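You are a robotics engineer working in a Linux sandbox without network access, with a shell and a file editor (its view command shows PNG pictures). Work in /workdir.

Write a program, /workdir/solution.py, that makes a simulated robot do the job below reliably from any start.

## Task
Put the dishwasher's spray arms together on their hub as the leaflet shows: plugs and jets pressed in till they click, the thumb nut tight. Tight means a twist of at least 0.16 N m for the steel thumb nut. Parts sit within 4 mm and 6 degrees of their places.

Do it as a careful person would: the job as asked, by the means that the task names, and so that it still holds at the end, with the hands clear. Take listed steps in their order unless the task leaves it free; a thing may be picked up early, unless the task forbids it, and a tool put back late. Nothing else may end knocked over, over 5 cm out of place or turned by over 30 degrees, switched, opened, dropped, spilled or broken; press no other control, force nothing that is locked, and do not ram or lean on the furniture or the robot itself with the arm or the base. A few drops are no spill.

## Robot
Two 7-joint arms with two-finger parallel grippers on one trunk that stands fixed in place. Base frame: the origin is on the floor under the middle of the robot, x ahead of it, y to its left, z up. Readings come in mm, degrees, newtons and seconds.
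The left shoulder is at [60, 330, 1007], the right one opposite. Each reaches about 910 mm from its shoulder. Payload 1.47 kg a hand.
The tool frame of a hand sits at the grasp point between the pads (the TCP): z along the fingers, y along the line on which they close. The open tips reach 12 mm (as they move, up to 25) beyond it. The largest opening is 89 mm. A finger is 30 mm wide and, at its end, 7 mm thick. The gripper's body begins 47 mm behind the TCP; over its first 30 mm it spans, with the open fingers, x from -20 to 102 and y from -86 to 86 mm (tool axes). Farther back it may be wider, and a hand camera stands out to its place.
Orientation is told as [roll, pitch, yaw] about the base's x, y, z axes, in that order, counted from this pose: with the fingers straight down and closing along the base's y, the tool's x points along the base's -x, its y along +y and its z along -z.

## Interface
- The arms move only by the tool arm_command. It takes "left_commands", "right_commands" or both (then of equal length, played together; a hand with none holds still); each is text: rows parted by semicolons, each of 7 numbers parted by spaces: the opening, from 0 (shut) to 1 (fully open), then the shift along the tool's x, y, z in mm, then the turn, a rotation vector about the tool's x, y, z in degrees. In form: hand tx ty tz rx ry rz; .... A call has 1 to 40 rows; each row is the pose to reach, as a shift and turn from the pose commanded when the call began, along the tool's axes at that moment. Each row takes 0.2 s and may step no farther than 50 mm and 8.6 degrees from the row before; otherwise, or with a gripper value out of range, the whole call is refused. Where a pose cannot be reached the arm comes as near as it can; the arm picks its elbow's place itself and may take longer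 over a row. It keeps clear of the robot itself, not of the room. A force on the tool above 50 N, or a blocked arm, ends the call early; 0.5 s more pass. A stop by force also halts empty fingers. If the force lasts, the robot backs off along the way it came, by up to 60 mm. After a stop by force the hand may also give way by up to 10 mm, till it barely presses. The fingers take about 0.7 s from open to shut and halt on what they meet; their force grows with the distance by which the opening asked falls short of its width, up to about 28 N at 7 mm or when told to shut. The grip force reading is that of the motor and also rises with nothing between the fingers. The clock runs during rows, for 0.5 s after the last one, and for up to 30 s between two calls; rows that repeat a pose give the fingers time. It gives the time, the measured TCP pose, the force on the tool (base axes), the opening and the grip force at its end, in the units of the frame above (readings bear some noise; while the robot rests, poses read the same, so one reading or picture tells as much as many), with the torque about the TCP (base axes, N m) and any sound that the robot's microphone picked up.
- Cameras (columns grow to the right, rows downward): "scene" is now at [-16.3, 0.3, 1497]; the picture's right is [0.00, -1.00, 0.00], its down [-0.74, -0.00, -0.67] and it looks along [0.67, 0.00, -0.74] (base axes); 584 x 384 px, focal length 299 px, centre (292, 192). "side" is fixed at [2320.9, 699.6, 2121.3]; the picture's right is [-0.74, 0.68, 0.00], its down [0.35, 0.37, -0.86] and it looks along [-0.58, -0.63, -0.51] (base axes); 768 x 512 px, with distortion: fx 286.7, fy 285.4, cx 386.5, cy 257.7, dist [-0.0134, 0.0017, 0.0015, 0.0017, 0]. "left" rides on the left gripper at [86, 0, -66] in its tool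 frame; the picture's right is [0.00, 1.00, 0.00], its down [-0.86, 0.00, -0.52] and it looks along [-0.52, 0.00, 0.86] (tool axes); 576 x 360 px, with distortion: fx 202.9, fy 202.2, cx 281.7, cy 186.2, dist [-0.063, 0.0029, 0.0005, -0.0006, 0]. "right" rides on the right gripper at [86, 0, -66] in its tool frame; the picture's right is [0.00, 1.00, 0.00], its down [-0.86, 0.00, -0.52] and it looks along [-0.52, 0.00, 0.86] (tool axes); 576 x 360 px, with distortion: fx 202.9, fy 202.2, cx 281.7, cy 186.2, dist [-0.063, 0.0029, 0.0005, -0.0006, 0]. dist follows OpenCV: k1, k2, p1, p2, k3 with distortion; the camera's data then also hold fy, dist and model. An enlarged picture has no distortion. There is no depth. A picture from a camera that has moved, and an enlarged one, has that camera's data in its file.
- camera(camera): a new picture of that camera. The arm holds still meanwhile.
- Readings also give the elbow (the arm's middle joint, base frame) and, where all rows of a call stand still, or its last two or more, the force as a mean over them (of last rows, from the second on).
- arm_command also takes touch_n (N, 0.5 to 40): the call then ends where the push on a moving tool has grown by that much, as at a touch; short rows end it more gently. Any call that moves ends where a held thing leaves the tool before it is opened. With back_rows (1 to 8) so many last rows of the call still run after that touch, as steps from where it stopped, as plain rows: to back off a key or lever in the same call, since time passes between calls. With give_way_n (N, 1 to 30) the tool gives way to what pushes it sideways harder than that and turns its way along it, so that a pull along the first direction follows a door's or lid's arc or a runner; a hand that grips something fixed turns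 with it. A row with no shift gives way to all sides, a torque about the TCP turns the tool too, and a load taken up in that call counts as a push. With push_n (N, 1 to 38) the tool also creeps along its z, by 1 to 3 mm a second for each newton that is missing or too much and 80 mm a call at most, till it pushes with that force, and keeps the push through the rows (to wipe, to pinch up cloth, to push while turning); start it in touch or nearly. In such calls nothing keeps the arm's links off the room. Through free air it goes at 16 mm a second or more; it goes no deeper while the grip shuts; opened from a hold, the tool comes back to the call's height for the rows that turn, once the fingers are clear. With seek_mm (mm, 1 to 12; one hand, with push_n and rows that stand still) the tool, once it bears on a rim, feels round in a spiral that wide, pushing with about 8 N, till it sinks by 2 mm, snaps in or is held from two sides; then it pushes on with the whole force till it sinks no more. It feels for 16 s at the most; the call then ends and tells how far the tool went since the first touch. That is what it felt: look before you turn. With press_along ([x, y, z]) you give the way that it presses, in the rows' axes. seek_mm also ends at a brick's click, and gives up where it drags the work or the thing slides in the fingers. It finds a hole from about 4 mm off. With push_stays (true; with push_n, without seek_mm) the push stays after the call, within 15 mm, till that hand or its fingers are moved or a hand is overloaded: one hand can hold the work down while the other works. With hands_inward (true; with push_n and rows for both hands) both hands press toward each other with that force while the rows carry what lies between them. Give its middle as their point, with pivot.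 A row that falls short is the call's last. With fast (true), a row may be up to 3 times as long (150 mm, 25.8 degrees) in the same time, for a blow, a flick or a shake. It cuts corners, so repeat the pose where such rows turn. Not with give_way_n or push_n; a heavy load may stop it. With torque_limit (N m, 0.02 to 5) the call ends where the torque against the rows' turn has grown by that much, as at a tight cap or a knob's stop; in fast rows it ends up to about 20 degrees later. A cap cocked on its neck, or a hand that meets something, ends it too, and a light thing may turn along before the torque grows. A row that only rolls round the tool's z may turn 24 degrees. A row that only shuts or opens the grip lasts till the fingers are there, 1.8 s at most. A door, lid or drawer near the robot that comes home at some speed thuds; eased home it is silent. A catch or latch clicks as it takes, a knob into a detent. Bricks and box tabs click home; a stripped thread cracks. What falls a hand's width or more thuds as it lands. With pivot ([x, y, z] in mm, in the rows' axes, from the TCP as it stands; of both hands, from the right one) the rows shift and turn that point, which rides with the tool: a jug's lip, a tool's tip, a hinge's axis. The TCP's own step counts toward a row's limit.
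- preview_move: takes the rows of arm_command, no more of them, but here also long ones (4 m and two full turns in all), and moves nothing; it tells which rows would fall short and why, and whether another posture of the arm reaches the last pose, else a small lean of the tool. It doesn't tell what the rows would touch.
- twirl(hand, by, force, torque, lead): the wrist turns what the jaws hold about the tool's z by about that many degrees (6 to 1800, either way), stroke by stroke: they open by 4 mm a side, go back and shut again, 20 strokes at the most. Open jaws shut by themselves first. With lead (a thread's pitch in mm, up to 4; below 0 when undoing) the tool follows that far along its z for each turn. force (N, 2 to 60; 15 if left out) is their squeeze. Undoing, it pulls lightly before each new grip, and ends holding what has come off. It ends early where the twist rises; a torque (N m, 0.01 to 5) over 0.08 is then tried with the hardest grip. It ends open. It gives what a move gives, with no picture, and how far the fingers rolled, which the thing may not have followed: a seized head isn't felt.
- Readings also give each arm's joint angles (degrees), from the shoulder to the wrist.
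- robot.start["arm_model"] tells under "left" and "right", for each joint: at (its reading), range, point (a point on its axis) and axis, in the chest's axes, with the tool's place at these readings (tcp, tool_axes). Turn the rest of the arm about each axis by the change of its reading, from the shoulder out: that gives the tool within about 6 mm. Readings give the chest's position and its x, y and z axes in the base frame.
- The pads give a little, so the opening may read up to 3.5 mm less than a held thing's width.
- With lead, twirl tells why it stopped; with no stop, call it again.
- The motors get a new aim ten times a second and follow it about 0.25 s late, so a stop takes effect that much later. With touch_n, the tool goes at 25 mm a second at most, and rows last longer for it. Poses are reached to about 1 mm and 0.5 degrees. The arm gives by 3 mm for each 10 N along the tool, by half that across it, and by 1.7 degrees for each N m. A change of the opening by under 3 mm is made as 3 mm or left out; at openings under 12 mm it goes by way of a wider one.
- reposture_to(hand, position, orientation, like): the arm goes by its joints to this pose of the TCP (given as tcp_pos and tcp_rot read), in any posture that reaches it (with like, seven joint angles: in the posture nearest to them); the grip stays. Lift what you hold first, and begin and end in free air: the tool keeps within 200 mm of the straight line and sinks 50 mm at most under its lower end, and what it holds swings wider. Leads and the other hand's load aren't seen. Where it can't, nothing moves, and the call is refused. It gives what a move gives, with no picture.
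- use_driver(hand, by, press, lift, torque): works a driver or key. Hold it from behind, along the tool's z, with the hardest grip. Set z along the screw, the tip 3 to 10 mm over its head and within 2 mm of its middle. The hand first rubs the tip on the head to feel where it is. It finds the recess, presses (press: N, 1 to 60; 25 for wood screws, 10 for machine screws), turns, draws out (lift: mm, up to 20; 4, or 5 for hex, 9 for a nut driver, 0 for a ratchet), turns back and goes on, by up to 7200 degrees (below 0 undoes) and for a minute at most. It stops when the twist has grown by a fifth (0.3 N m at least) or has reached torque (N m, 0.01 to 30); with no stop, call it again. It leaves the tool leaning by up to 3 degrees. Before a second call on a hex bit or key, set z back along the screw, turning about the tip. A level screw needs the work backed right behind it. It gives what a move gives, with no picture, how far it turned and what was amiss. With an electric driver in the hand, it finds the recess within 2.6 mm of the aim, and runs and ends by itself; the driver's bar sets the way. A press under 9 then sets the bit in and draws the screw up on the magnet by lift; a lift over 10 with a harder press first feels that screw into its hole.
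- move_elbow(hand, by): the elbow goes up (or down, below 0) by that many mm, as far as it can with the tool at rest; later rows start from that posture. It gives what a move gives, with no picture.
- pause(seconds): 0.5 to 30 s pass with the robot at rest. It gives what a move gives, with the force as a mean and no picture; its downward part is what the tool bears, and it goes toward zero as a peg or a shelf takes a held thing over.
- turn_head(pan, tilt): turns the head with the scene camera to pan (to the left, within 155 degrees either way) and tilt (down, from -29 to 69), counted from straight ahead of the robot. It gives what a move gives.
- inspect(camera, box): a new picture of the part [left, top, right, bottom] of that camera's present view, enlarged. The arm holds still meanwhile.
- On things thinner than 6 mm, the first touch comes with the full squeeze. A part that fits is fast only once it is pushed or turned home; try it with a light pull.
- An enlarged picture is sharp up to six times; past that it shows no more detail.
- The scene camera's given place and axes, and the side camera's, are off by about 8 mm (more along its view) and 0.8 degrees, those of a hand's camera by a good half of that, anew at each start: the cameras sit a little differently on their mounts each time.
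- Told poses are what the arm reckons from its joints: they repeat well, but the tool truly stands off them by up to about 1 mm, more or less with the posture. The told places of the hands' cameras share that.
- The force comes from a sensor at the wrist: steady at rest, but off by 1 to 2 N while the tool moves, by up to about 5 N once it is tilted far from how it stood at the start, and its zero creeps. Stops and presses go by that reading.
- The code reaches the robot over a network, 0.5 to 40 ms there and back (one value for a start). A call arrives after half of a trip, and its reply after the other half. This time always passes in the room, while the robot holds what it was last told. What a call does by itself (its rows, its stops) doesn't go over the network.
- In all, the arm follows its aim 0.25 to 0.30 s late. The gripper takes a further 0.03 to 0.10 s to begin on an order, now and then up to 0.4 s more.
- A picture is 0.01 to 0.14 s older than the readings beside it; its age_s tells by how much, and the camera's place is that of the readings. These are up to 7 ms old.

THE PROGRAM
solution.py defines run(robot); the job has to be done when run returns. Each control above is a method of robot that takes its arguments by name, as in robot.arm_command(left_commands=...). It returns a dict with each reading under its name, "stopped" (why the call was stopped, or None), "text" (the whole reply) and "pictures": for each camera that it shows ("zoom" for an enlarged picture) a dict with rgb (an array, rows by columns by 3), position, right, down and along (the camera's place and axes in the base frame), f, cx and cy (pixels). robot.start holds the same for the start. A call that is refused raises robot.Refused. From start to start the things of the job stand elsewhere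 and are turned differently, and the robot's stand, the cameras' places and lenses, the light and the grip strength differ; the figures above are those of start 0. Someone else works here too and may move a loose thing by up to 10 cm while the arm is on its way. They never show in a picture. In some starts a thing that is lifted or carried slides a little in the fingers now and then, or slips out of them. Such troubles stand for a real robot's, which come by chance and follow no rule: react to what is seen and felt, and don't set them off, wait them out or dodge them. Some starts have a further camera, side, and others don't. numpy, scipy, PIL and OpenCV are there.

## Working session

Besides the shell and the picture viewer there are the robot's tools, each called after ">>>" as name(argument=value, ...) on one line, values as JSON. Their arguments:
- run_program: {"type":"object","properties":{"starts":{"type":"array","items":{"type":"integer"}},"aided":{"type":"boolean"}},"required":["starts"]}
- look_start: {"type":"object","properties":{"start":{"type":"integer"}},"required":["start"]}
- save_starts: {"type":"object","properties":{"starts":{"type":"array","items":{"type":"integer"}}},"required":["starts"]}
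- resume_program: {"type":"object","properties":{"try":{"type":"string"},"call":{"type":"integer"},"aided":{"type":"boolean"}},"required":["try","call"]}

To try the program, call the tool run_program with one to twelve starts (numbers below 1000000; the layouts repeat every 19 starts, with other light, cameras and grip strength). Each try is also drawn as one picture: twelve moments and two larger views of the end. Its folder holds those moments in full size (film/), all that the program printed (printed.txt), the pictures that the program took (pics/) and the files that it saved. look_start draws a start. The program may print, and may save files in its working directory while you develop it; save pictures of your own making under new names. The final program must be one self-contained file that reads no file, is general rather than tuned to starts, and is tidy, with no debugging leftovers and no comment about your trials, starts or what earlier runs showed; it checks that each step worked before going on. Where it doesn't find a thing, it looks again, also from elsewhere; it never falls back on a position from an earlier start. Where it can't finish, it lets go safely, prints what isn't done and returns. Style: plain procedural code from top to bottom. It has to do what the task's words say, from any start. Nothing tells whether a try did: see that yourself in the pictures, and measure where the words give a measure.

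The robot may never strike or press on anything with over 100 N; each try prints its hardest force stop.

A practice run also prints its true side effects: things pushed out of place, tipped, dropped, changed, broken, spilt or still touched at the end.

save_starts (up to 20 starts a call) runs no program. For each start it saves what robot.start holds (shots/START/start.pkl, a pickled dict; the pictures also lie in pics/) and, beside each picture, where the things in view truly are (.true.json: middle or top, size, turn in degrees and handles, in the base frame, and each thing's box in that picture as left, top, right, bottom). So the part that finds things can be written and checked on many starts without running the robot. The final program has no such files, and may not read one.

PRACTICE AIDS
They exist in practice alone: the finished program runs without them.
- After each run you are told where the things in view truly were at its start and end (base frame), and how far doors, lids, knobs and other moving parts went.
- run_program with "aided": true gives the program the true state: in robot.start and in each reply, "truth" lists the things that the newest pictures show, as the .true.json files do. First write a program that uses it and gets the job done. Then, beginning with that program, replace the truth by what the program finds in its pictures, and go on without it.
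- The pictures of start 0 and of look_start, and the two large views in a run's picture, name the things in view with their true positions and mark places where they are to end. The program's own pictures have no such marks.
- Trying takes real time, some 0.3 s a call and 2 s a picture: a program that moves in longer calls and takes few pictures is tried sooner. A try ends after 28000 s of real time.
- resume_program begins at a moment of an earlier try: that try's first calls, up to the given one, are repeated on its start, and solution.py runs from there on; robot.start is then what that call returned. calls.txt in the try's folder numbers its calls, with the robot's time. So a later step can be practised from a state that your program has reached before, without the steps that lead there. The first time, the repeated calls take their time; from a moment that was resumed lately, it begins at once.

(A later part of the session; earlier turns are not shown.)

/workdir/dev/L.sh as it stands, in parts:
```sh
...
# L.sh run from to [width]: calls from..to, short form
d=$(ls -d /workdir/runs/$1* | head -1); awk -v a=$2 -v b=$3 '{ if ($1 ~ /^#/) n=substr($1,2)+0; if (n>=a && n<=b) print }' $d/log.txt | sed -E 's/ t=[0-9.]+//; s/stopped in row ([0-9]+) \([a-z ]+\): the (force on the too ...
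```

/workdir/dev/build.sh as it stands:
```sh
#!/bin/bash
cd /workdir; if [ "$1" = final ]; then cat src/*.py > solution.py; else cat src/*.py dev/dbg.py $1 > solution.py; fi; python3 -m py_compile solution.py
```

>>> resume_program(try="055_start794621", call=507, aided=true)

```text
start 794621: the program ran to its end; ended at 595 s after 3 calls; force stops 0; side effects: none; picture: runs/056_start794621/film.png
truly, at the start (base frame, mm): spray arm hub middle [761.0, 236.0, 805.0], turned -90.0 degrees; bearing ring middle [601.0, -70.0, 750.0], turned -7.0 degrees; thick wash arm middle [606.0, 275.0, 763.0], turned -88.0 degrees; thin rinse arm middle [536.0, 273.0, 762.0], turned -88.0 degrees; end plug middle [662.0, -79.0, 761.0], turned -7.0 degrees; end plug middle [654.0, -148.0, 761.0], turned 173.0 degrees; blue rinse jet middle [725.0, -86.0, 758.0], turned -7.0 degrees; blue rinse jet middle [771.0, -162.0, 758.0], turned -7.0 degrees; yellow rinse jet middle [717.0, -156.0, 758.0], turned -7.0 degrees; yellow rinse jet middle [779.0, -93.0, 758.0], turned -7.0 degrees; steel thumb nut middle [592.0, -143.0, 753.0], turned -7.0 degrees; spray arm tray middle [572.0, 274.0, 747.0], turned -88.0 degrees
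truly, at the end (base frame, mm): spray arm hub middle [742.0, 90.0, 805.0], turned -86.0 degrees; bearing ring middle [741.0, 91.0, 781.0], turned 1.0 degrees; thick wash arm middle [741.0, 90.0, 806.0], turned -57.0 degrees; thin rinse arm middle [742.0, 90.0, 843.0], turned -56.0 degrees; end plug middle [626.0, 264.0, 806.0], turned -147.0 degrees; end plug middle [857.0, -84.0, 806.0], turned 33.0 degrees; blue rinse jet middle [648.0, 231.0, 859.0], turned 23.0 degrees; blue rinse jet middle [836.0, -52.0, 859.0], turned 2.0 degrees; yellow rinse jet middle [697.0, 156.0, 859.0], turned 17.0 degrees; yellow rinse jet middle [786.0, 23.0, 859.0], turned 1.0 degrees; steel thumb nut middle [872.0, -21.0, 752.0], turned -60.0 degrees; jet tray middle [691.0, -117.0, 747.0], turned -97.0 degrees; spray arm tray middle [572.0, 274.0, 747.0], turned -88.0 degrees; leaflet middle [1018.0, 233.0, 873.0], turned -97.0 degrees
start [735.4, 90.8, 900.1] [-1.0, 40.5, 170.7] F [-1.1, 1.3, 2.2] T [-0.09, -0.06, -0.08] w 33.2 []
    [('y arm hub', [742.0, 90.0, 805.0], -86.0, 0), ('thumb nut', [744.0, 90.0, 879.0], -25.0, 7)]
open [735.1, 89.6, 898.8] [-1.0, 40.5, 170.7] F [-0.4, 0.7, -0.1] T [-0.09, -0.06, -0.08] w 48.4 []
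    [('y arm hub', [742.0, 90.0, 805.0], -86.0, 0), ('thumb nut', [872.0, -21.0, 752.0], -60.0, 170)]
```

```bash
cd /workdir && cp bak/final_055.py solution.py; for d in runs/045_start912010 runs/036*; do n=$(grep -n "== the thumb" $d/log.txt | cut -d: -f1); awk -v n=$n 'NR>n' $d/log.txt | grep -A7 -m2 "see_held" | tail -8 | grep -v "^--" | sed -E 's/ j=[-0-9 ]*/ /; s/stopped in row ([0-9]+).*/STOP\1/; s/ t=[0-9.]+//' | cut -c1-130 | sed -n '1p;4,7p'; done | head -40
```

```text
> 127 see_held right q=[0.59, 0.62, 0.64] nut mid=[-10.9   0.5  21.6] pitch=40.4 err=[0.3 1.6 0.6] tyaw=90.0 tilt=0
  #494 r p=745.7 85 902.1 r=0.4 40.6 -118.1 F=0 0.6 -1.3 T=-0.09 -0.2 -0.03 w=33.6 
  #495 r p=745.7 85 902.1 r=0.5 40.6 -118.1 F=-1.1 0.1 0.4 T=-0.11 -0.23 0 w=33.6 STOP3
  #496 r p=743 90.6 901.4 r=0.3 40.4 171.4 F=-1.9 -2.3 1.6 T=0.05 -0.05 0.01 w=33.6 
  #497 r p=743.2 91.7 900.4 r=0.3 40.4 171.4 F=-0.2 -0.1 -0.1 T=0 -0.04 0.02 w=48.0 
> 125 see_held right q=[0.68, 0.67, 0.69] nut mid=[-10.9  -0.3  22.1] pitch=39.9 err=[ 0.4  0.4 -1.5] tyaw=56.0 tilt=0
  #484 r p=736.3 84.7 902 r=-0.1 40.4 -118.2 F=-0.6 0.8 -0.6 T=-0.02 0.09 0.03 w=33.7 
  #485 r p=735.8 84.3 900.3 r=-0.1 40.5 -118.3 F=0.3 0.5 -0.4 T=0.12 0.11 0.08 w=33.7 STOP3
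  #486 r p=732.9 90.5 900 r=0 40.3 171.9 F=0 1 2.3 T=0.01 0 -0.03 w=33.7 
  #487 r p=732.8 90.3 897.9 r=0.1 40.3 171.9 F=0 0.3 0.1 T=0 0.03 -0.03 w=47.9 
> 127 see_held right q=[0.74, 0.73, 0.69] nut mid=[-11.1  -0.3  21.5] pitch=40.2 err=[-0.2  1.1 -0.1] tyaw=50.0 tilt=1
  #495 r p=729.4 85.8 903.2 r=-1 40.1 -118.5 F=-0.1 0.5 -0.6 T=-0.08 0.03 -0.03 w=33.3 
  #496 r p=729.2 86.1 901.5 r=-0.9 40.1 -118.5 F=0.1 0.4 0.1 T=-0.07 0.05 0 w=33.3 STOP3
  #497 r p=726.4 91.1 900.8 r=-0.9 40.4 171.3 F=2.8 2 0.7 T=0 -0.02 0.05 w=33.3 
  #498 r p=726.4 91.1 900.8 r=-0.8 40.4 171.2 F=0.1 -0.1 -0.2 T=0.01 0 0 w=48.3 
> 127 see_held right q=[0.68, 0.65, 0.65] nut mid=[-13.    0.6  22.2] pitch=41.5 err=[-0.2 -0.1 -3.7] tyaw=50.0 tilt=0
  #488 r p=729 83.5 903.2 r=-0.1 41.8 -117.8 F=0.3 -0.3 -0.7 T=0.02 0.05 0.06 w=33.1 
  #489 r p=728.9 84.4 899.8 r=-0.1 41.8 -117.8 F=0.8 0.5 -3.6 T=0.05 -0.03 0.05 w=32.8 STOP3
  #490 r p=726 90.5 900.3 r=0.2 41.6 172.2 F=-4 0.2 -1.2 T=0.07 0.02 0.08 w=33.1 
  #491 r p=726.2 89.3 899.5 r=0.2 41.6 172.2 F=-0.5 -0.3 0 T=0.05 -0.06 0.06 w=48.0 
> 132 see_held right q=[0.7, 0.75, 0.66] nut mid=[-11.8  -0.1  22.5] pitch=41.7 err=[-0.3 -0.  -2.7] tyaw=52.0 tilt=1
  #513 r p=732.5 80.9 903.8 r=0 41.8 -118.5 F=0.3 0.1 -0.6 T=-0.07 0.05 0.02 w=33.7 
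  #514 r p=732.8 80.9 899.7 r=0 41.8 -118.5 F=0 0 0.4 T=-0.08 0.06 0.01 w=33.2 STOP4
  #515 r p=729.4 87.5 898.9 r=0.1 41.7 171.6 F=-0.6 0.3 3 T=0.21 0.01 -0.03 w=33.2 
  #516 r p=729.5 87 897.9 r=0.1 41.6 171.6 F=0.1 -0.1 0.5 T=0 0.04 0 w=47.6 
> 126 see_held right q=[0.63, 0.71, 0.73] nut mid=[-11.    0.   21.6] pitch=39.5 err=[-0.8 -0.4 -1.6] tyaw=47.0 tilt=1
  #492 r p=744.1 85.9 900.1 r=0.2 39.5 -118 F=-3.7 -1 -2 T=-0.04 -0.17 -0.1 w=32.7 
  #493 r p=744.1 85.9 900.1 r=0.2 39.5 -118 F=-1.8 -0.5 -0.5 T=-0.04 -0.11 -0.07 w=32.7 STOP4
  #494 r p=741.6 91 900 r=0.1 39.4 171.6 F=-5.9 -2.4 1.4 T=-0.05 -0.03 0.06 w=32.7 
  #495 r p=741.6 91 900.1 r=0 39.4 171.6 F=-1 -0.2 -0.1 T=0.02 -0.11 0.06 w=48.5 
> 130 see_held right q=[0.59, 0.64, 0.63] nut mid=[-11.4  -0.2  21.8] pitch=41.2 err=[ 0.2 -0.9 -2.3] tyaw=55.0 tilt=1
  #496 r p=746.2 80.8 903 r=-0.3 41.3 -119 F=-0.4 0.4 -0.6 T=-0.08 -0.01 -0.05 w=33.6 
  #497 r p=746.3 81.3 899.3 r=-0.3 41.3 -119 F=-0.7 0.4 -0.6 T=0.01 -0.08 -0.06 w=33.6 STOP4
  #498 r p=742.8 87.9 899 r=-0.2 41.8 171 F=1.1 4.6 0.7 T=-0.1 0.11 0.05 w=33.6 
  #499 r p=742.9 87.8 899 r=-0.1 41.7 170.9 F=0 0.2 0.4 T=-0.02 0.06 -0.02 w=47.9 
> 127 see_held right q=[0.7, 0.64, 0.66] nut mid=[-11.2  -0.2  22.8] pitch=40.8 err=[-0.4  0.  -2.7] tyaw=36.0 tilt=0
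  #488 r p=737.6 86 904.1 r=-0.1 40.8 -118.4 F=0.3 -0.4 -1.3 T=0.09 0.02 0.03 w=34.1 
  #489 r p=738.2 86.4 899.2 r=-0.1 40.9 -118.4 F=0 -0.5 -0.7 T=0.09 -0.02 0.03 w=33.7 STOP5
  #490 r p=734.7 92.5 899 r=-0.2 41.4 171.9 F=3.1 1.1 -0.5 T=0.02 -0.02 0.08 w=33.7 
  #491 r p=734.6 92.5 897.4 r=-0.4 41.2 171.5 F=0 -0.7 -0.1 T=0.08 -0.02 0.06 w=48.0 
```

```bash
cd /workdir && dev/build.sh
```

```text
(no output)
```

>>> run_program(starts=[794621], aided=true)

```text
start 794621: the program ran to its end; ended at 849 s after 638 calls; force stops 0; side effects: none; picture: runs/057_start794621/film.png
truly, at the start (base frame, mm): spray arm hub middle [761.0, 236.0, 805.0], turned -90.0 degrees; bearing ring middle [601.0, -70.0, 750.0], turned -7.0 degrees; thick wash arm middle [606.0, 275.0, 763.0], turned -88.0 degrees; thin rinse arm middle [536.0, 273.0, 762.0], turned -88.0 degrees; end plug middle [662.0, -79.0, 761.0], turned -7.0 degrees; end plug middle [654.0, -148.0, 761.0], turned 173.0 degrees; blue rinse jet middle [725.0, -86.0, 758.0], turned -7.0 degrees; blue rinse jet middle [771.0, -162.0, 758.0], turned -7.0 degrees; yellow rinse jet middle [717.0, -156.0, 758.0], turned -7.0 degrees; yellow rinse jet middle [779.0, -93.0, 758.0], turned -7.0 degrees; steel thumb nut middle [592.0, -143.0, 753.0], turned -7.0 degrees; spray arm tray middle [572.0, 274.0, 747.0], turned -88.0 degrees
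truly, at the end (base frame, mm): spray arm hub middle [742.0, 89.0, 805.0], turned -88.0 degrees; bearing ring middle [742.0, 89.0, 781.0], turned -3.0 degrees; thick wash arm middle [743.0, 89.0, 806.0], turned -87.0 degrees; thin rinse arm middle [743.0, 88.0, 843.0], turned -87.0 degrees; end plug middle [734.0, 297.0, 806.0], turned -177.0 degrees; end plug middle [753.0, -120.0, 806.0], turned 3.0 degrees; blue rinse jet middle [751.0, -81.0, 859.0], turned -38.0 degrees; blue rinse jet middle [734.0, 258.0, 859.0], turned -5.0 degrees; yellow rinse jet middle [739.0, 168.0, 859.0], turned -12.0 degrees; yellow rinse jet middle [747.0, 8.0, 859.0], turned -29.0 degrees; steel thumb nut middle [742.0, 89.0, 871.0], turned -33.0 degrees; spray arm tray middle [572.0, 274.0, 747.0], turned -88.0 degrees
```

```bash
cd /workdir && cp bak/final_055.py solution.py; d=$(ls -d runs/057*); grep calibrate $d/log.txt; n=$(grep -n "== the thumb" $d/log.txt | cut -d: -f1); awk -v n=$n 'NR>=n && NR<n+36' $d/log.txt | sed -E 's/ j=[-0-9 ]*/ /; s/stopped in row ([0-9]+).*/STOP\1/; s/ t=[0-9.]+//' | cut -c1-160
```

```text
> 10 calibrate right ring q=[0.92, 0.96, 0.85, 0.84, 0.96, 0.94, 0.83] [-4.89, -4.69, 3.09, 0.3, -0.14, -0.01] table=737.6
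> 21 calibrate left thick arm q=[0.87, 0.88, 0.92, 0.84, 0.9, 0.86, 0.85] [-1.35, 0.32, 2.0, 0.0, 0.22, -0.01] table=740.5
== the thumb nut # 481 cpu 19
  #482 r p=695.9 152.6 927.5 r=0.1 42.1 -142.6 F=-0.3 0.2 1 T=-0.1 0.04 -0.06 w=0.0 
  #483 r p=632.7 -23.7 968.9 r=-1.1 37.7 -161.7 F=-0.4 0.4 0.5 T=-0.08 0.01 -0.08 w=0.0 reposture_to 
  #484 r p=570.2 -200.8 1009.9 r=0 33.2 -179.8 F=-0.1 0.8 -0.1 T=-0.12 -0.02 -0.1 w=0.0 reposture_to 
  #485 r p=569.6 -199 1009.8 r=0.3 32.8 -179.9 F=-0.3 0.4 0.1 T=-0.05 -0.03 -0.06 w=88.8 
> 123 examine right nut 14 q=[0.55, 0.14, 0.1, 0.09] [ 594.1 -144.3  750.1] z=[0. 0. 1.] yaw=0.0 err=[ 1.1 -1.3 -2.9] tyaw=-7.0 tilt=0
  #488 r p=588.9 -146 927.5 r=-0.1 39.8 -160.7 F=-0.3 0.7 1.1 T=-0.13 0.07 -0.08 w=88.8 reposture_to 
  #489 r p=589.4 -146.5 859.2 r=0.4 40.1 -160.8 F=-0.2 0.3 0.7 T=-0.06 0.05 -0.05 w=88.8 reposture_to 
  #490 r p=589 -145.7 859.3 r=-0.6 40 -160.9 F=-0.2 0.7 0.3 T=-0.1 0 -0.08 w=51.6 
> 124 examine right nut 14 q=[0.55, 0.14, 0.08, 0.07] [ 593.6 -143.6  750.2] z=[0. 0. 1.] yaw=0.0 err=[ 0.6 -0.6 -2.8] tyaw=-7.0 tilt=0
  #492 r p=587.4 -145.5 809.6 r=0 40.1 -160.5 F=-0.2 0.5 0.4 T=-0.09 0.01 -0.07 w=51.6 
> 125 examine right nut 6 q=[0.6, 0.16, 0.08, 0.08] [ 593.7 -143.6  750.2] z=[0. 0. 1.] yaw=0.0 err=[ 0.7 -0.6 -2.8] tyaw=-7.0 tilt=0
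  #494 r p=589.1 -145.4 796.9 r=0 40 -161 F=-0.5 0.3 0.3 T=-0.06 -0.03 -0.07 w=43.6 
  #495 r p=588 -145.9 774.2 r=0 40 -161 F=0 0.4 0.4 T=-0.07 0.03 -0.04 w=43.6 
  #496 r p=588.1 -145.7 774.3 r=0.1 39.5 -161 F=-0.4 0.5 0.4 T=-0.08 -0.02 -0.07 w=33.6 
  #497 r p=588.5 -145.4 799 r=0.1 39.5 -161 F=-0.4 0.7 -0.6 T=-0.1 -0.02 -0.09 w=33.6 
> 126 see_held right q=[0.62, 0.6, 0.57] nut mid=[-9.6  0.7 21.5] pitch=39.6 err=[ 0.6 -0.  -1.8] tyaw=-7.0 tilt=1
  #499 r p=587.5 -145.9 928.2 r=0 39.6 -160.9 F=-0.3 0.5 -0.4 T=-0.08 0 -0.08 w=33.6 
  #500 r p=652 -53.8 928 r=-0.2 39.9 -140 F=-0.2 0 0 T=-0.07 0.04 -0.04 w=33.6 reposture_to 
  #501 r p=714.8 39.8 927.1 r=0.3 39.6 -118.3 F=0.3 0.1 0.5 T=-0.14 0.1 0 w=33.6 reposture_to 
  #502 r p=716.1 39 926.3 r=0.3 39.6 -118.4 F=0.2 -0.1 0.4 T=-0.11 0.09 0.01 w=33.6 
> 128 see_hub right q=[0.55, 0.48] True [742.1  87.9 737.9] err=[ 0.1 -1.1 -2.6] tyaw=-88.0 tilt=0
  #505 r p=737.7 83.4 922.6 r=0.1 39.4 -118.3 F=0.3 -0.3 0.3 T=-0.09 0.08 0.02 w=33.6 
  #506 r p=738.5 81.5 911.1 r=-0.4 39.7 -118.7 F=0.2 -0.2 0.1 T=-0.08 0.07 0 w=33.6 
> 129 see_held right q=[0.59, 0.63, 0.7] nut mid=[-10.8   0.1  21.3] pitch=40.2 err=[-0.  -0.8 -2.2] tyaw=36.0 tilt=0
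  #508 r p=739.9 83.9 907.5 r=-0.1 40.1 -118.4 F=0.1 -0.1 0.3 T=-0.12 0.07 -0.01 w=33.6 
  #509 r p=738.8 83 903.9 r=0.3 40.5 -118.7 F=0.1 -0.1 0.4 T=-0.11 0.07 -0.01 w=33.6 
  #510 r p=739.3 83.2 901.7 r=-0.1 40.1 -118.4 F=0.3 -0.2 0.3 T=-0.09 0.08 0.01 w=33.6 
  #511 r p=739 83.3 899 r=0 40.1 -118.4 F=0 0 1 T=-0.14 0.07 0.01 w=33.6 STOP3
  #512 r p=735.9 89.9 898.6 r=-0.1 40.1 171.8 F=-1.5 2.2 1.5 T=-0.09 -0.1 -0.05 w=33.6 
  #513 r p=736.6 89 896.9 r=-0.1 40.1 171.8 F=-0.3 0.7 -0.2 T=-0.09 -0.05 -0.09 w=48.0 
  #514 r p=740.5 83 900 r=0.6 39.8 -108.4 F=0.3 -0.1 1.1 T=-0.1 0.07 0.02 w=48.0 
  #515 r p=740 83.1 900.3 r=0.2 39.7 -108.6 F=0.6 0.2 1.3 T=-0.14 0.09 0.02 w=33.2 
  #516 r p=735.7 89.9 900.1 r=0.1 39.6 171.5 F=-1.2 3.6 0 T=-0.01 0 -0.03 w=33.2 
  #517 r p=736.5 88.6 900.1 r=0.1 39.6 171.5 F=-0.5 0.7 0 T=-0.09 -0.05 -0.08 w=48.4 
  #518 r p=740.1 83.6 899.5 r=0.1 40.3 -108.7 F=0.5 -0.1 1.3 T=-0.12 0.11 0.03 w=48.4 
```

```bash
cd /workdir && cmp solution.py bak/final_055.py && wc -l solution.py src/*.py && ls runs | tail -20 && cat src/50_steps.py
```

```text
  1451 solution.py
    14 src/00_head.py
    52 src/05_shapes.py
    52 src/10_geometry.py
   214 src/20_fit.py
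   153 src/30_motion.py
   270 src/40_see.py
   696 src/50_steps.py
  2902 total
049_start719020
050_start719020
051_start719020
052_start719020
053_start719020
054_start719020
055_start329116
055_start337067
055_start465438
055_start55116
055_start598795
055_start678993
055_start794621
055_start830904
055_start878739
055_start940293
055_start942648
055_start985211
056_start794621
057_start794621


# ---------------------------------------------------------------- picking up and putting down

def grasp_for(hand, name, p, R, camera_side=1):
    """The tool's pose for gripping a part that lies at p and R."""
    width = WIDTH[name]
    if abs(R[2, 2]) < 0.5:
        axis = level(R[:, 2])
        for roll in (0, 10, -10, 20, -20, 30, -30):
            tool = turn(axis, roll) @ leaning(bearing(camera_side * axis), 0)
            tcp = p + (PLUG_STUB + 17) * axis - 14 * tool[:, 2]
            if slack(hand, tcp + 60 * Z, tool) > 10:
                break
        return tcp, tool
    if 'arm' in name:
        tool = leaning(wrap(bearing(R[:, 0]) + 80, 180) - 80, 25)
    else:
        tool = leaning(radial(hand, p) + (0, 40, -40, 75, -75)[state['bumps'] % 5], 40)
    return p + GRIP_HEIGHT[name] * Z - lowest_corner(tool, width) - 2 * level(tool[:, 2]), tool


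def clear_of_holder(hand, name):
    """Tries a gripped jet with a small lift. Gives the pose at which it is gripped in the end.

    If the tray's weight comes along, the pads have the jet's holder as well, and grip again higher up."""
    for _ in range(3):
        p, R = pose(hand)
        move(hand, p + 3.5 * Z, R, step=2, hold=2)
        if reading(hand, 'ft_force')[2] > state['free force'][hand][2] - 1:
            return p, R
        move(hand, p, R, step=2, hold=2)
        set_fingers(hand, WIDTH[name] + 10)
        move(hand, p + 1.5 * Z, R, hold=2)
        set_fingers(hand, 0)
    return pose(hand)


def pick_up(hand, name, p, R, camera_side=1):
    """Grips a loose part, looking at it again on the way down, and lifts it."""
    for height in (85, 85, 85, 35):
        tcp, tool = grasp_for(hand, name, p, R, camera_side)
        if height < 85 or np.linalg.norm(position(hand) - tcp - height * Z) > 10:
            travel(hand, tcp + height * Z, tool, WIDTH[name] + 18)
            quality, p, R = examine(hand, name, middle_of(name, p, R), 14 if height == 85 else 6)
            if quality < 0.35:
                raise Trouble(f'the {name} is not where it was')
    tcp, tool = grasp_for(hand, name, p, R, camera_side)
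    state['opening'][hand] = WIDTH[name] + 10
    arrive(hand, tcp + 22 * Z, tool)
    note_free_force(hand)
    if move(hand, tcp, tool, step=4, touch_n=5):
        unload(hand)
        if position(hand)[2] > tcp[2] + 4:
            state['bumps'] += 1  # a round part is then tried from another side
            raise Trouble(f'the fingers met something on the way down to the {name}')
        shift(hand, 2 * Z)
    if abs(set_fingers(hand, 0) - WIDTH[name] + 0.5) > 3.5:
        set_fingers(hand, WIDTH[name] + 10)
        raise Trouble(f'the fingers did not close on the {name}')
    tcp, tool = state['taken at'][hand] = clear_of_holder(hand, name) if 'jet' in name else pose(hand)
    state['held'][hand] = {'name': name, 'p': (p - tcp) @ tool * [1, 0, 1], 'R': tool.T @ R, 'side': camera_side}
    move(hand, tcp + 25 * Z, step=6)
    see_held(hand)


def put_back(hand):
    """Sets the held part down where it was taken from."""
    p, R = state['taken at'][hand]
    park(OTHER[hand])
    travel(hand, p + 45 * Z, R)
    note_free_force(hand)
    move(hand, p - 6 * Z, R, step=3, touch_n=3)
    let_go(hand, 45 * Z)


def tool_for(hand, point, axis, tool):
    """The pose, near these tool axes, that puts the held part's origin at the point and its z along the axis."""
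    held = state['held'][hand]
    swing = np.cross(tool @ held['R'][:, 2], axis)
    angle = np.degrees(np.arctan2(np.linalg.norm(swing), tool @ held['R'][:, 2] @ axis))
    tool = turn(swing / (np.linalg.norm(swing) + 1e-12), angle) @ tool
    return point - tool @ held['p'], tool


def held_origin(hand):
    p, R = pose(hand)
    return p + R @ state['held'][hand]['p']


def line_up(hand, point, axis, tool):
    """Brings the held part to a point, coming down the axis, with a last look at how it sits in the fingers."""
    creep(hand, *tool_for(hand, point, axis, tool), -axis, (22, 10))
    see_held(hand)
    creep(hand, *tool_for(hand, point, axis, tool), -axis, (6, 3, 0))


def insert(hand, mouth, axis, tool, depth, stroke, force):
    """Pushes the held part down the axis into a mouth, by the stroke at most. Gives how far in it got.

    Where it is stopped short of the depth, on the rim, it is tried a little aside, all round."""
    line_up(hand, mouth + 3 * axis, axis, tool)
    note_free_force(hand)
    aside = 1.5 * (X if axis[2] > 0.5 else Z)
    for angle in (None, 0, 180, 120, 300, 240, 60):
        if angle is not None:
            creep(hand, *tool_for(hand, mouth + 3 * axis + turn(axis, angle) @ aside, axis, tool), -axis, (3, 0))
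        shift(hand, -(stroke + 3) * axis, step=2, touch_n=force)
        sunk = (mouth - held_origin(hand)) @ axis
        if sunk > depth:
            break
    unload(hand)
    return sunk


def let_go(hand, retreat, wider=16):
    unload(hand)
    set_fingers(hand, reading(hand, 'gripper_width') + wider)
    shift(hand, retreat, step=15)


# ---------------------------------------------------------------- the hub

def hub_in_reach():
    """Whether the right hand, which gets at the small parts, reaches both ends of an arm on the hub."""
    return np.linalg.norm(level(state['hub'] - SHOULDER['right'])) < state['hub range'] and 45 < state['hub'][1] < 150


def place_for_hub(view):
    """The spot nearest the robot, in front of both hands, at which the hub stands clear of the trays."""
    mask = cv2.morphologyEx(colour_mask(view, 'tray').astype(np.uint8), cv2.MORPH_OPEN, np.ones((3, 3)))
    trays = []
    for contour in cv2.findContours(mask, cv2.RETR_EXTERNAL, cv2.CHAIN_APPROX_SIMPLE)[0]:
        rim = np.float32([sight_point(view, pixel + 0.5, state['table']['left'] + 14)[:2] for pixel in contour[:, 0]])
        if cv2.contourArea(rim) > 4000 and on_table(rim.mean(0)):
            trays.append(cv2.boxPoints(cv2.minAreaRect(rim)))
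    spots = [np.array([x, y, 0.0]) for x in range(720, 800, 2) for y in range(60, 140, 5)
             if all(cv2.pointPolygonTest(tray, (x, y), True) < -HUB_RADIUS - 9 for tray in trays)]
    if not spots:
        raise Trouble('there is no room for the hub')
    return min(spots, key=lambda spot: np.linalg.norm(level(spot - SHOULDER['right'])) + 0.8 * abs(spot[1] - 90))


def lose_hub(what):
    state['hub known'] = False
    raise Trouble(f'{what} is not where it was')


def grip_hub(hand):
    """Grips the hub by its spindle, or by the thin arm's boss. Gives the TCP from the hub's foot and the way out."""
    width, height = (36, 112) if 'thin arm' in state['mounted'] else (16, 90 if 'thick arm' in state['mounted'] else 52)
    hub = hub_at(hand)
    tool = leaning(radial(hand, hub), 40 if np.linalg.norm(level(hub - SHOULDER[hand])) < 820 else 52)
    grip = height * Z - lowest_corner(tool, width) - 4 * level(tool[:, 2])
    way_out = (110 + max(90 - height, 0)) * Z - 70 * level(tool[:, 2])
    travel(hand, hub + grip + way_out, tool, width + 30)
    if not see_hub(hand):
        lose_hub('the hub')
    hub = hub_at(hand)
    note_free_force(hand)
    if (move(hand, hub + grip + 0.35 * way_out, tool, step=8, touch_n=6)
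            or move(hand, hub + grip, tool, step=5, touch_n=6) or abs(set_fingers(hand, 0) - width) > 4):
        let_go(hand, way_out, 30)
        lose_hub('the hub')
    return grip, way_out


def fetch_hub():
    """Finds the hub and, unless it stands well, slides it to where both hands can work on it."""
    park('right')
    goal = place_for_hub(search_hub('left'))
    state['hub range'] = max(np.linalg.norm(level(goal - SHOULDER['right'])) + 8, 815)
    for _ in range(3):
        if hub_in_reach():
            break
        grip, way_out = grip_hub('left')
        hub = state['hub']
        corner = np.array([goal[0], hub[1], 0] if goal[0] > hub[0] else [hub[0], goal[1], 0])
        for spot, tolerance in ((corner, 15), (goal, 3)):
            for _ in range(6):
                lack = level(spot + grip - position('left'))
                if np.linalg.norm(lack) < tolerance or shift('left', lack, step=8):
                    break
        let_go('left', way_out, 30)
        if not see_hub('left', level(goal) + state['table']['left'] * Z):
            lose_hub('the hub')
    if not hub_in_reach():
        raise Trouble('the hub could not be brought into reach')
    state['hub known'] = True
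    if 'thick arm' in state['mounted']:
        survey_hub('left')


def confirm_hub(hand):
    """Measures the hub from where the hand is; if it has been moved, it will have to be fetched again."""
    if not (see_hub(hand) and hub_in_reach()):
        lose_hub('the hub')


def survey_hub(hand):
    """Looks down on the hub and measures where it stands and how its arms are turned."""
    hub = hub_at(hand)
    toward = radial(hand, hub)
    travel(hand, hub + 225 * Z - 95 * heading(toward), leaning(toward, 42))
    confirm_hub(hand)
    see_arms(hand)


def turn_arm(name, yaw):
    """Swings an arm on the hub to a yaw, with the left hand's fingers astride it."""
    if name == 'thin arm':
        radius, width = 135, 12
    else:
        radius, width = (226, 34) if 'thin arm' in state['mounted'] else (170, 31)
    centre = hub_at('left') + (SEAT[name] + HEIGHT[name] / 2) * Z
    poses = []
    for angle in np.linspace(state['yaw'][name], yaw, 2 + min(int(abs(yaw - state['yaw'][name]) / 1.5), 36)):
        roll = turn(heading(angle), 20 + max(-95 - min(yaw, state['yaw'][name]), 0))
        tool = roll @ leaning(angle, 25)
        poses.append((centre - radius * heading(angle) - roll @ (7 * Z) - lowest_corner(tool, width), tool))
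    park('right')
    p, R = poses[0]
    travel('left', p - 70 * R[:, 2], R, width + 18)
    if move('left', p, R, step=6, touch_n=4):
        shift('left', -70 * R[:, 2])
        lose_hub(f'the {name}')
    set_fingers('left', width + 2)
    follow('left', poses[1:] + poses[-1:] * 2)
    set_fingers('left', width + 14)
    shift('left', -70 * poses[-1][1][:, 2], step=12)
    survey_hub('left')


def working_yaw():
    """Square to the right arm's reach, an arm on the hub has both ends equally near."""
    return radial('right', state['hub']) - 90


def prepare(hand, arm=None):
    """Sees to it that the hub stands well, the arm to be worked on lies well and the other hand is out of the way."""
    if not state['hub known']:
        if state['held']['left']:
            put_back('left')
        fetch_hub()
    if arm and not state['held']['left'] and abs(state['yaw'][arm] - working_yaw()) > 7:
        turn_arm(arm, working_yaw())
    park(OTHER[hand])


def take(hand, name):
    """Finds a part and picks it up, unless the hand holds it already."""
    if state['held'][hand]:
        return
    p, R = search(hand, name)
    if 'arm' in name:
        state.setdefault('lay', wrap(bearing(R[:, 0]) + 90, 180) - 90)
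        state['lain at'].setdefault(name, p)
    if name == 'plug':
        end = max(state['open ends'], key=lambda end: end * -R[1, 2])
        pick_up(hand, name, p, R, -end)
    else:
        pick_up(hand, name, p, R)


# ---------------------------------------------------------------- the leaflet's steps

def over_stud(hand, name, tool):
    """Brings the held part near the stud and measures the hub from there. Gives the top of the stud."""
    p, R = tool_for(hand, hub_at(hand) + (STUD_TOP + 28) * Z, Z, tool)
    aside = 45 * R[:, 1] if 'arm' in name else 0
    travel(hand, p - 50 * heading(bearing(R[:, 2])) + aside, R)
    confirm_hub(hand)
    return hub_at(hand) + STUD_TOP * Z


def thread_on(hand, name):
    """Slides the ring or an arm down the spindle and lets it go."""
    take(hand, name)
    yaw = state['yaw'].get('thick arm', working_yaw())
    tool = leaning(radial(hand, state['hub']), 40) if name == 'ring' else leaning(yaw, 25)
    # The spindle would meet the gripper's body before the ring is quite down; it slides the rest by itself.
    stroke = STUD_TOP - SEAT[name] - (10 if name == 'ring' else 0)
    top = over_stud(hand, name, tool)
    sunk = insert(hand, top, Z, tool, 24, stroke, 7)
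    if sunk < 24:
        rise(hand)
        raise Trouble(f'the {name} did not go onto the spindle')
    if sunk < stroke - 5:  # it rubbed on the spindle and has been eased off it
        shift(hand, (sunk - stroke) * Z, step=2, touch_n=7)
        unload(hand)
    if not shift(hand, 9 * tool[:, 1], step=2, touch_n=3):
        rise(hand)
        lose_hub('the spindle')
    let_go(hand, 30 * Z - 40 * tool[:, 2])
    state['mounted'].append(name)
    state['yaw'][name] = yaw


def mount(hand, name):
    """Puts the ring or an arm on the hub and checks that it lies on its seat."""
    prepare(hand, 'thick arm' if name == 'thin arm' else None)
    if name not in state['mounted']:
        thread_on(hand, name)
    survey_hub(hand)
    p = hub_at(hand) + SEAT[name] * Z
    view = look(hand, p + HEIGHT[name] * Z, 40)
    quality, q, _ = fit(view, SHAPES[name][:2], p, np.eye(3), [2, 2, 4, 0, 0, 0],
                        placed(SHAPES['hub'], hub_at(hand), np.eye(3)))
    if quality < 0.3 or abs(q[2] - p[2]) > 4:
        raise Trouble(f'the {name} does not sit on the hub')


def outward(end):
    """The direction from the hub to the thick arm's right (1) or left (-1) end."""
    return end * heading(state['yaw']['thick arm'])


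def mouth_at(hand, end):
    return hub_at(hand) + (SEAT['thick arm'] + TUBE_HEIGHT) * Z + TUBE_END * outward(end)


def see_end(hand, end):
    """Measures an end of the thick arm and notes whether it is open. Gives the middle of its mouth."""
    hub = mouth_at(hand, 0)
    view = look(hand, mouth_at(hand, end), 60)
    turns = [turn(Z, bearing(outward(end)) + a) @ turn(Y, 90) for a in np.arange(-12, 12.1, 1.0)]
    brightness = np.asarray(view['rgb'], np.float32).max(2)
    for plugged, shape in ((True, PLUGGED_END), (False, OPEN_END)):
        guesses = likeliest(view, shape, [(hub + TUBE_END * R[:, 2], R) for R in turns], 6 if plugged else 3, 1.5)
        quality, p, R = best(fit(view, shape, p, R, [2, 2, 1, 0, 0, 0.5], span=2.0) for p, R in guesses)
        patch = p + np.array([[0, across, along] for across in range(-10, 11, 5) for along in (-3, 0, 3)]) @ R.T
        beyond, steel = (np.median(sample(brightness, project(view, patch + along * R[:, 2]))) for along in (9, -30))
        if quality > 0.4 and (beyond < 0.55 * steel or not plugged):
            state['open ends'] = state['open ends'] - {end} if plugged else state['open ends'] | {end}
< truncated lines 365-371 >
...olding a plug at either end: leaning over from the right arm's side, the camera to the left."""
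    return turn(outward(1), 43) @ leaning(bearing(outward(-1)), 0)


def start_plug():
    """Sticks a plug into an open end of the thick arm."""
    prepare('right', 'thick arm')
    take('right', 'plug')
    end = -state['held']['right']['side']
    p, R = tool_for('right', mouth_at('right', end), outward(end), plug_tool())
    travel('right', p - 65 * R[:, 2] - 45 * R[:, 0], R)
    mouth = see_end('right', end)
    if end not in state['open ends']:
        put_back('right')
        raise Trouble('that end has its plug already')
    out = outward(end)
    p, R = tool_for('right', mouth + 25 * out, out, plug_tool())
    arrive('right', p - 50 * R[:, 2], R)
    if not 6.5 < insert('right', mouth, out, plug_tool(), 6.5, 23, 5) < 20:
        shift('right', 35 * out, step=8)
        raise Trouble('the plug did not go into the tube')
    let_go('right', -65 * R[:, 2])
    state['open ends'] -= {end}


def fit_plugs():
    """Sticks both plugs in and presses them home, one hand against the other, so that the hub isn't pushed away."""
    while state['open ends']:
        start_plug()
    if not state['hub known']:
        prepare('left', 'thick arm')
    for hand in HANDS:
        end = -SIDE[hand]
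        out = outward(end)
        if hand == 'left':
            tool = leaning(bearing(-out), 25)
        else:
            tool = turn(out, 45) @ turn(np.cross(Z, out), 6) @ leaning(bearing(-out), 0)
        corner = max((tool @ [x, 0, tip_length(0) - 0.5] for x in (-15, 15)), key=lambda c: -c @ out)
        travel(hand, mouth_at(hand, end) + 54 * out - corner - 75 * tool[:, 2], tool, 40)
        back = see_end(hand, end) + 19 * out
        if state['open ends']:
            raise Trouble('a plug is not in its tube')
        set_fingers(hand, 0)
        creep(hand, back - corner - 2 * Z + 6 * out, tool, -out, (20, 8, 0))
    touched = [shift(hand, 15 * outward(SIDE[hand]), step=2, touch_n=3) for hand in HANDS]
    for force in (18, 26, 32, 38) if all(touched) else ():
        # The right arm, at full stretch, is the softer one and has farther to go for the same force.
        p, R = pose('right')
        both_follow({'right': [(p + 3 * outward(-1), R)] * 10, 'left': [pose('left')] * 10},
                    push_n=force, hands_inward=True)
        if state['clicks'] >= 2:
            break
    both_follow({hand: [(position(hand) + k * outward(-SIDE[hand]), pose(hand)[1]) for k in range(8, 65, 8)]
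                 for hand in HANDS})
    for hand in HANDS:
        shift(hand, -60 * pose(hand)[1][:, 2])
        park(hand)
    if not all(touched):
        lose_hub('a plug')
    if state['clicks'] < 2:
        raise Trouble('a plug did not click')


def socket_at(hand, at):
    return hub_at(hand) + (SEAT['thin arm'] + SOCKET_TOP) * Z + at * heading(state['yaw']['thin arm'])


def see_socket(hand, at, name):
    """Measures a socket of the thin arm and notes whether its jet is in it. Gives the middle of its mouth."""
    hub = socket_at(hand, 0)
    view = look(hand, socket_at(hand, at) + 5 * Z, 40)
    turns = np.degrees(np.arange(-24, 25, 4) / abs(at)) + state['yaw']['thin arm']
    for filled, shape in ((True, FILLED_SOCKET), (False, EMPTY_SOCKET)):
        guesses = likeliest(view, shape, [(hub + at * heading(yaw), np.eye(3)) for yaw in turns], 4, 0.7)
        quality, p, R = best(fit(view, shape, p, R, [2, 2, 1, 0, 0, 0], span=1.0) for p, R in guesses[:5])
        if quality > 0.45 and (not filled or colour_share(view, name, p - 8 * Z, R) > 0.4):
            state['filled'] = state['filled'] | {at} if filled else state['filled'] - {at}
            state['yaw']['thin arm'] = bearing((p - hub) * at)
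            return p
    lose_hub('a socket of the thin arm')


def start_jet(name, at):
    """Sticks a jet into the socket that lies so far along the thin arm."""
    take('right', name)
    toward = radial('right', socket_at('right', at))
    tool = leaning(toward, 40)
    travel('right', *tool_for('right', socket_at('right', at) + 35 * Z - 40 * heading(toward), Z, tool))
    mouth = see_socket('right', at, name)
    if at in state['filled']:
        put_back('right')
        return
    depth = 3 + abs(at) / 24  # the arm tips a little under the touch
    if not depth < insert('right', mouth, Z, tool, depth, 23, 4) < 20:
        shift('right', 30 * Z, step=8)
        raise Trouble(f'the {name} did not go into its socket')
    let_go('right', 32 * Z)
    state['filled'] |= {at}


def press_jet(hand, name, at, force):
    """Presses on a jet's top with shut fingers."""
    mouth = socket_at(hand, at)
    tool = leaning(radial(hand, mouth), np.clip(0.13 * (np.linalg.norm(level(mouth - SHOULDER[hand])) - 490), 15, 40))
    travel(hand, mouth + 34 * Z - lowest_corner(tool, 0), tool, 32)
    mouth = see_socket(hand, at, name)
    if at not in state['filled']:
        raise Trouble(f'the {name} is not in its socket')
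    set_fingers(hand, 0)
    creep(hand, mouth + 21 * Z - lowest_corner(tool, 0), tool, -Z, (4, 0))
    note_free_force(hand)
    if shift(hand, -20 * Z, step=2, touch_n=4):
        # The arm gives outward under the load; aimed a little inward, the fingertips stay on the jet.
        shift(hand, (1.5 * force + 10) * turn(tool[:, 1], -11) @ -Z, step=2, touch_n=force)
    unload(hand)
    shift(hand, 22 * Z, step=8)


def press_jet_braced(name, at):
    """Presses an outer jet as hard as need be, while the other hand holds the hub down against tipping."""
    hand = 'right' if at > 0 else 'left'
    holder = OTHER[hand]
    park(hand)
    _, way_out = grip_hub(holder)
    follow(holder, [pose(holder)] * 6, push_n=12, press_along=(-Z @ pose(holder)[1]).tolist(), push_stays=True)
    try:
        press_jet(hand, name, at, 38)
    finally:
        park(hand)
        let_go(holder, way_out, 30)


def fit_jet(name, at):
    """Puts a jet into its socket and presses it, harder and harder, till it clicks."""
    prepare('right', 'thin arm')
    if at not in state['filled']:
        start_jet(name, at)
    for force in (21, 28, 38):
        if force > 30 and abs(at) > HUB_RADIUS:
            press_jet_braced(name, at)
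        else:
            press_jet('right', name, at, force)
        if state['clicks']:
            return
    raise Trouble(f'the {name} did not click')


def nut_pose(angle):
    """The right hand's pose for gripping the nut on the stud, swung round it by an angle."""
    tool = leaning(radial('right', state['nut']) + angle, 40)
    return state['nut'] + GRIP_HEIGHT['nut'] * Z - lowest_corner(tool, WIDTH['nut']) - 2 * level(tool[:, 2]), tool


def regrip_nut(angle):
    """Swings the open fingers round the nut and shuts them on it. Gives the twist that is read with them open."""
    now = wrap(bearing(pose('right')[1][:, 2]) - radial('right', state['nut']))
    poses = [nut_pose(a) for a in np.linspace(now, angle, 2 + int(abs(angle - now) / 7))[1:]]
    follow('right', poses + poses[-1:] * 2)
    note_free_force('right')
    free_twist = twist_on_nut()
    if abs(set_fingers('right', 0) - WIDTH['nut']) > 4:
        set_fingers('right', 48)
        lose_hub('the nut')
    return free_twist


def twist_on_nut():
    """The torque with which the right hand turns the nut home, as the wrist reads it."""
    lever = (position('right') - state['nut']) / 1000
    return (reading('right', 'torque') + np.cross(lever, reading('right', 'ft_force')))[2]


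def turn_nut(degrees, sink, **options):
    """Turns the gripped nut clockwise while sinking by some mm. Tells whether the hand was stopped."""
    (p, R), axis = pose('right'), state['nut']
    poses = [(axis + turn(Z, -degrees * k) @ (p - axis) - sink * k * Z, turn(Z, -degrees * k) @ R)
             for k in np.linspace(0, 1, 2 + int(degrees / 5.5))[1:]]
    return follow('right', poses + poses[-1:] * 2, **options)


def release_nut(sunk):
    """Opens the fingers and gives the twist that they lose. The load that they lose tells how the axis was off."""
    load, twist = reading('right', 'ft_force'), twist_on_nut()
    set_fingers('right', 48)
    state['nut'] = state['nut'] + np.clip(0.06 * level(load - reading('right', 'ft_force')), -0.4, 0.4)
    state['nut'][2] = max(state['nut'][2] - sunk, state['table']['right'] + SEAT['nut'])
    return twist - twist_on_nut()


def turn_nut_over():
    """Passes an upturned nut to the left hand, which takes it by its other face and sets it in the arms' tray."""
    middle = level(state['lain at']['thick arm'] + state['lain at']['thin arm']) / 2
    spot = middle + np.clip(middle[1] - 100, 0, 160) * heading(state['lay']) + (state['table']['left'] + TRAY_FLOOR) * Z
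    p, R = state['taken at']['left'] = grasp_for('left', 'nut', spot, np.eye(3))
    held = {'name': 'nut', 'p': (spot - p) @ R, 'R': R.T}
    meeting = np.array([560.0, 30.0, state['table']['right'] + CLEAR])
    travel('right', *tool_for('right', meeting, -Y, leaning(-90, -50)))
    tool = turn(X, -90) @ leaning(0, 40)
    grip = held_origin('right') - HEIGHT['nut'] * Y - tool @ held['p']
    travel('left', grip + 130 * Y, tool, WIDTH['nut'] + 14)
    creep('left', grip, tool, -Y, (45, 25))
    for hand in HANDS:
        note_free_force(hand)
    if move('left', grip, tool, step=4, touch_n=5) or abs(set_fingers('left', 0) - WIDTH['nut']) > 4:
        let_go('left', 100 * Y)
        check_held('right')
        raise Trouble('the left hand did not get hold of the nut')
    state['held']['left'] = held
    let_go('right', -100 * Y)
    put_back('left')


def start_nut():
    """Sets the nut on the stud and gives it a first turn."""
    if state['held']['left']:
        put_back('left')
        park('left')
    take('right', 'nut')
    if state['nut upturned']:
        turn_nut_over()
        raise Trouble('the nut lay upside down')
    tool = leaning(radial('right', state['hub']) + 30, 40)
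    line_up('right', over_stud('right', 'nut', tool) + 3 * Z, Z, tool)
    if not shift('right', -12 * Z, step=1.5, touch_n=3):
        rise('right')
        lose_hub('the stud')
    state['nut'] = held_origin('right')
    turn_nut(70, 2.0)
    release_nut(0)
    state['mounted'].append('nut')


def return_to_nut():
    """Brings the fingers back round a nut that was left on the stud."""
    survey_hub('right')
    state['nut'] = level(state['hub']) + state['nut'][2] * Z
    p, R = nut_pose(0)
    travel('right', p + 45 * Z, R, 48)
    move('right', p, R, step=5, touch_n=6)
    width = set_fingers('right', 0)
    set_fingers('right', 48)
    if abs(width - WIDTH['nut']) > 4:
        state['mounted'].remove('nut')
        raise Trouble('the nut is not on the stud')


def tighten_nut():
    """Turns the nut on in small steps. Tells whether the twist came to well over what is asked.

    The wrist's zero shifts as it turns, so what counts is the twist that goes when the fingers open."""
    for _ in range(3):
        free_twist = regrip_nut(15)
        for _ in range(16):
            turn_nut(1.5, 0)
            if twist_on_nut() - free_twist > 2 * TIGHT:
                break
        twist = release_nut(0)
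        if not 0.6 * TIGHT < twist < 1.5 * TIGHT:
            break
    return twist > 1.3 * TIGHT


def screw_nut():
    """Turns the nut down the stud, nearly a quarter turn at a time, till it is tight."""
    prepare('right')
    if 'nut' not in state['mounted']:
        start_nut()
    else:
        return_to_nut()
    for _ in range(45):
        regrip_nut(40)
        stopped = turn_nut(80, PITCH * 80 / 360, torque_limit=1.5 * TIGHT)
        release_nut(PITCH * 80 / 360)
        if stopped and tighten_nut():
            shift('right', 50 * Z)
            return
    regrip_nut(0)
    height = position('right')[2]
    if not shift('right', 20 * Z, step=2, touch_n=4) and position('right')[2] > height + 15:
        p, R = pose('right')
        state['held']['right'] = {'name': 'nut', 'p': (state['nut'] + 20 * Z - p) @ R, 'R': R.T}
        state['mounted'].remove('nut')
        put_back('right')
    raise Trouble('the nut did not get tight')


def square_arms():
    """Lays the arms on the hub in line with each other, as the leaflet draws them."""
    prepare('left')
    survey_hub('left')
    for name in ('thick arm', 'thin arm') * 2:
        yaw = state['lay'] if name == 'thick arm' else state['yaw']['thick arm']
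        if abs(state['yaw'][name] - yaw) > 2:
            turn_arm(name, yaw)
    if abs(state['yaw']['thin arm'] - state['yaw']['thick arm']) > 3:
        raise Trouble('the arms are not in line')


def attempt(what, step, *arguments):
    """Tries a step several times. Tells whether it worked."""
    state['clicks'] = state['bumps'] = 0
    for _ in range(9):
        try:
            for hand in HANDS:
                if not state['held'][hand] and not state['opening'][hand] and reading(hand, 'gripper_width') > 3:
                    let_go(hand, 40 * Z)
            step(*arguments)
            return True
        except (Trouble, state['robot'].Refused) as trouble:
            print(f'{what}: {trouble}')
    return False


def fresh_state(robot):
    state.update({'robot': robot, 'readings': dict(robot.start), 'clicks': 0, 'lens': {}, 'taken at': {}, 'lain at': {},
                  'opening': dict.fromkeys(HANDS, 88.8), 'held': dict.fromkeys(HANDS),
                  'free force': dict.fromkeys(HANDS, np.zeros(3)), 'correction': dict.fromkeys(HANDS, np.zeros(6)),
                  'table': dict.fromkeys(HANDS, 740.0), 'doubt': dict.fromkeys(HANDS, 6.0),
                  'hub known': False, 'mounted': [], 'yaw': {}, 'open ends': {1, -1}, 'filled': set()})


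def get_ready():
    for hand in HANDS:
        note_lens(hand)
    for hand in HANDS:
        reposture(hand, np.array([500.0, 300.0 * SIDE[hand], 980.0]), leaning(0, 15))


def clear_hands():
    for hand in HANDS:
        if state['held'][hand]:
            put_back(hand)
        park(hand)


def run(robot):
    fresh_state(robot)
    steps = [('getting ready', get_ready),
             ('checking the right camera', calibrate, 'right', 'ring'),
             ('checking the left camera', calibrate, 'left', 'thick arm'),
             ('the bearing ring', mount, 'right', 'ring'),
             ('the thick arm', mount, 'left', 'thick arm'),
             ('the plugs', fit_plugs),
             ('the thin arm', mount, 'left', 'thin arm'),
             ('the right blue jet', fit_jet, 'blue jet', 170),
             ('the left blue jet', fit_jet, 'blue jet', -170),
             ('the right yellow jet', fit_jet, 'yellow jet', 80),
             ('the left yellow jet', fit_jet, 'yellow jet', -80),
             ('the thumb nut', screw_nut),
             ('lining the arms up', square_arms)]
    for index, step in enumerate(steps):
        if not attempt(*step):
            print('Not done: ' + ', '.join(step[0] for step in steps[index:]))
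            break
    attempt('clearing the hands', clear_hands)
```

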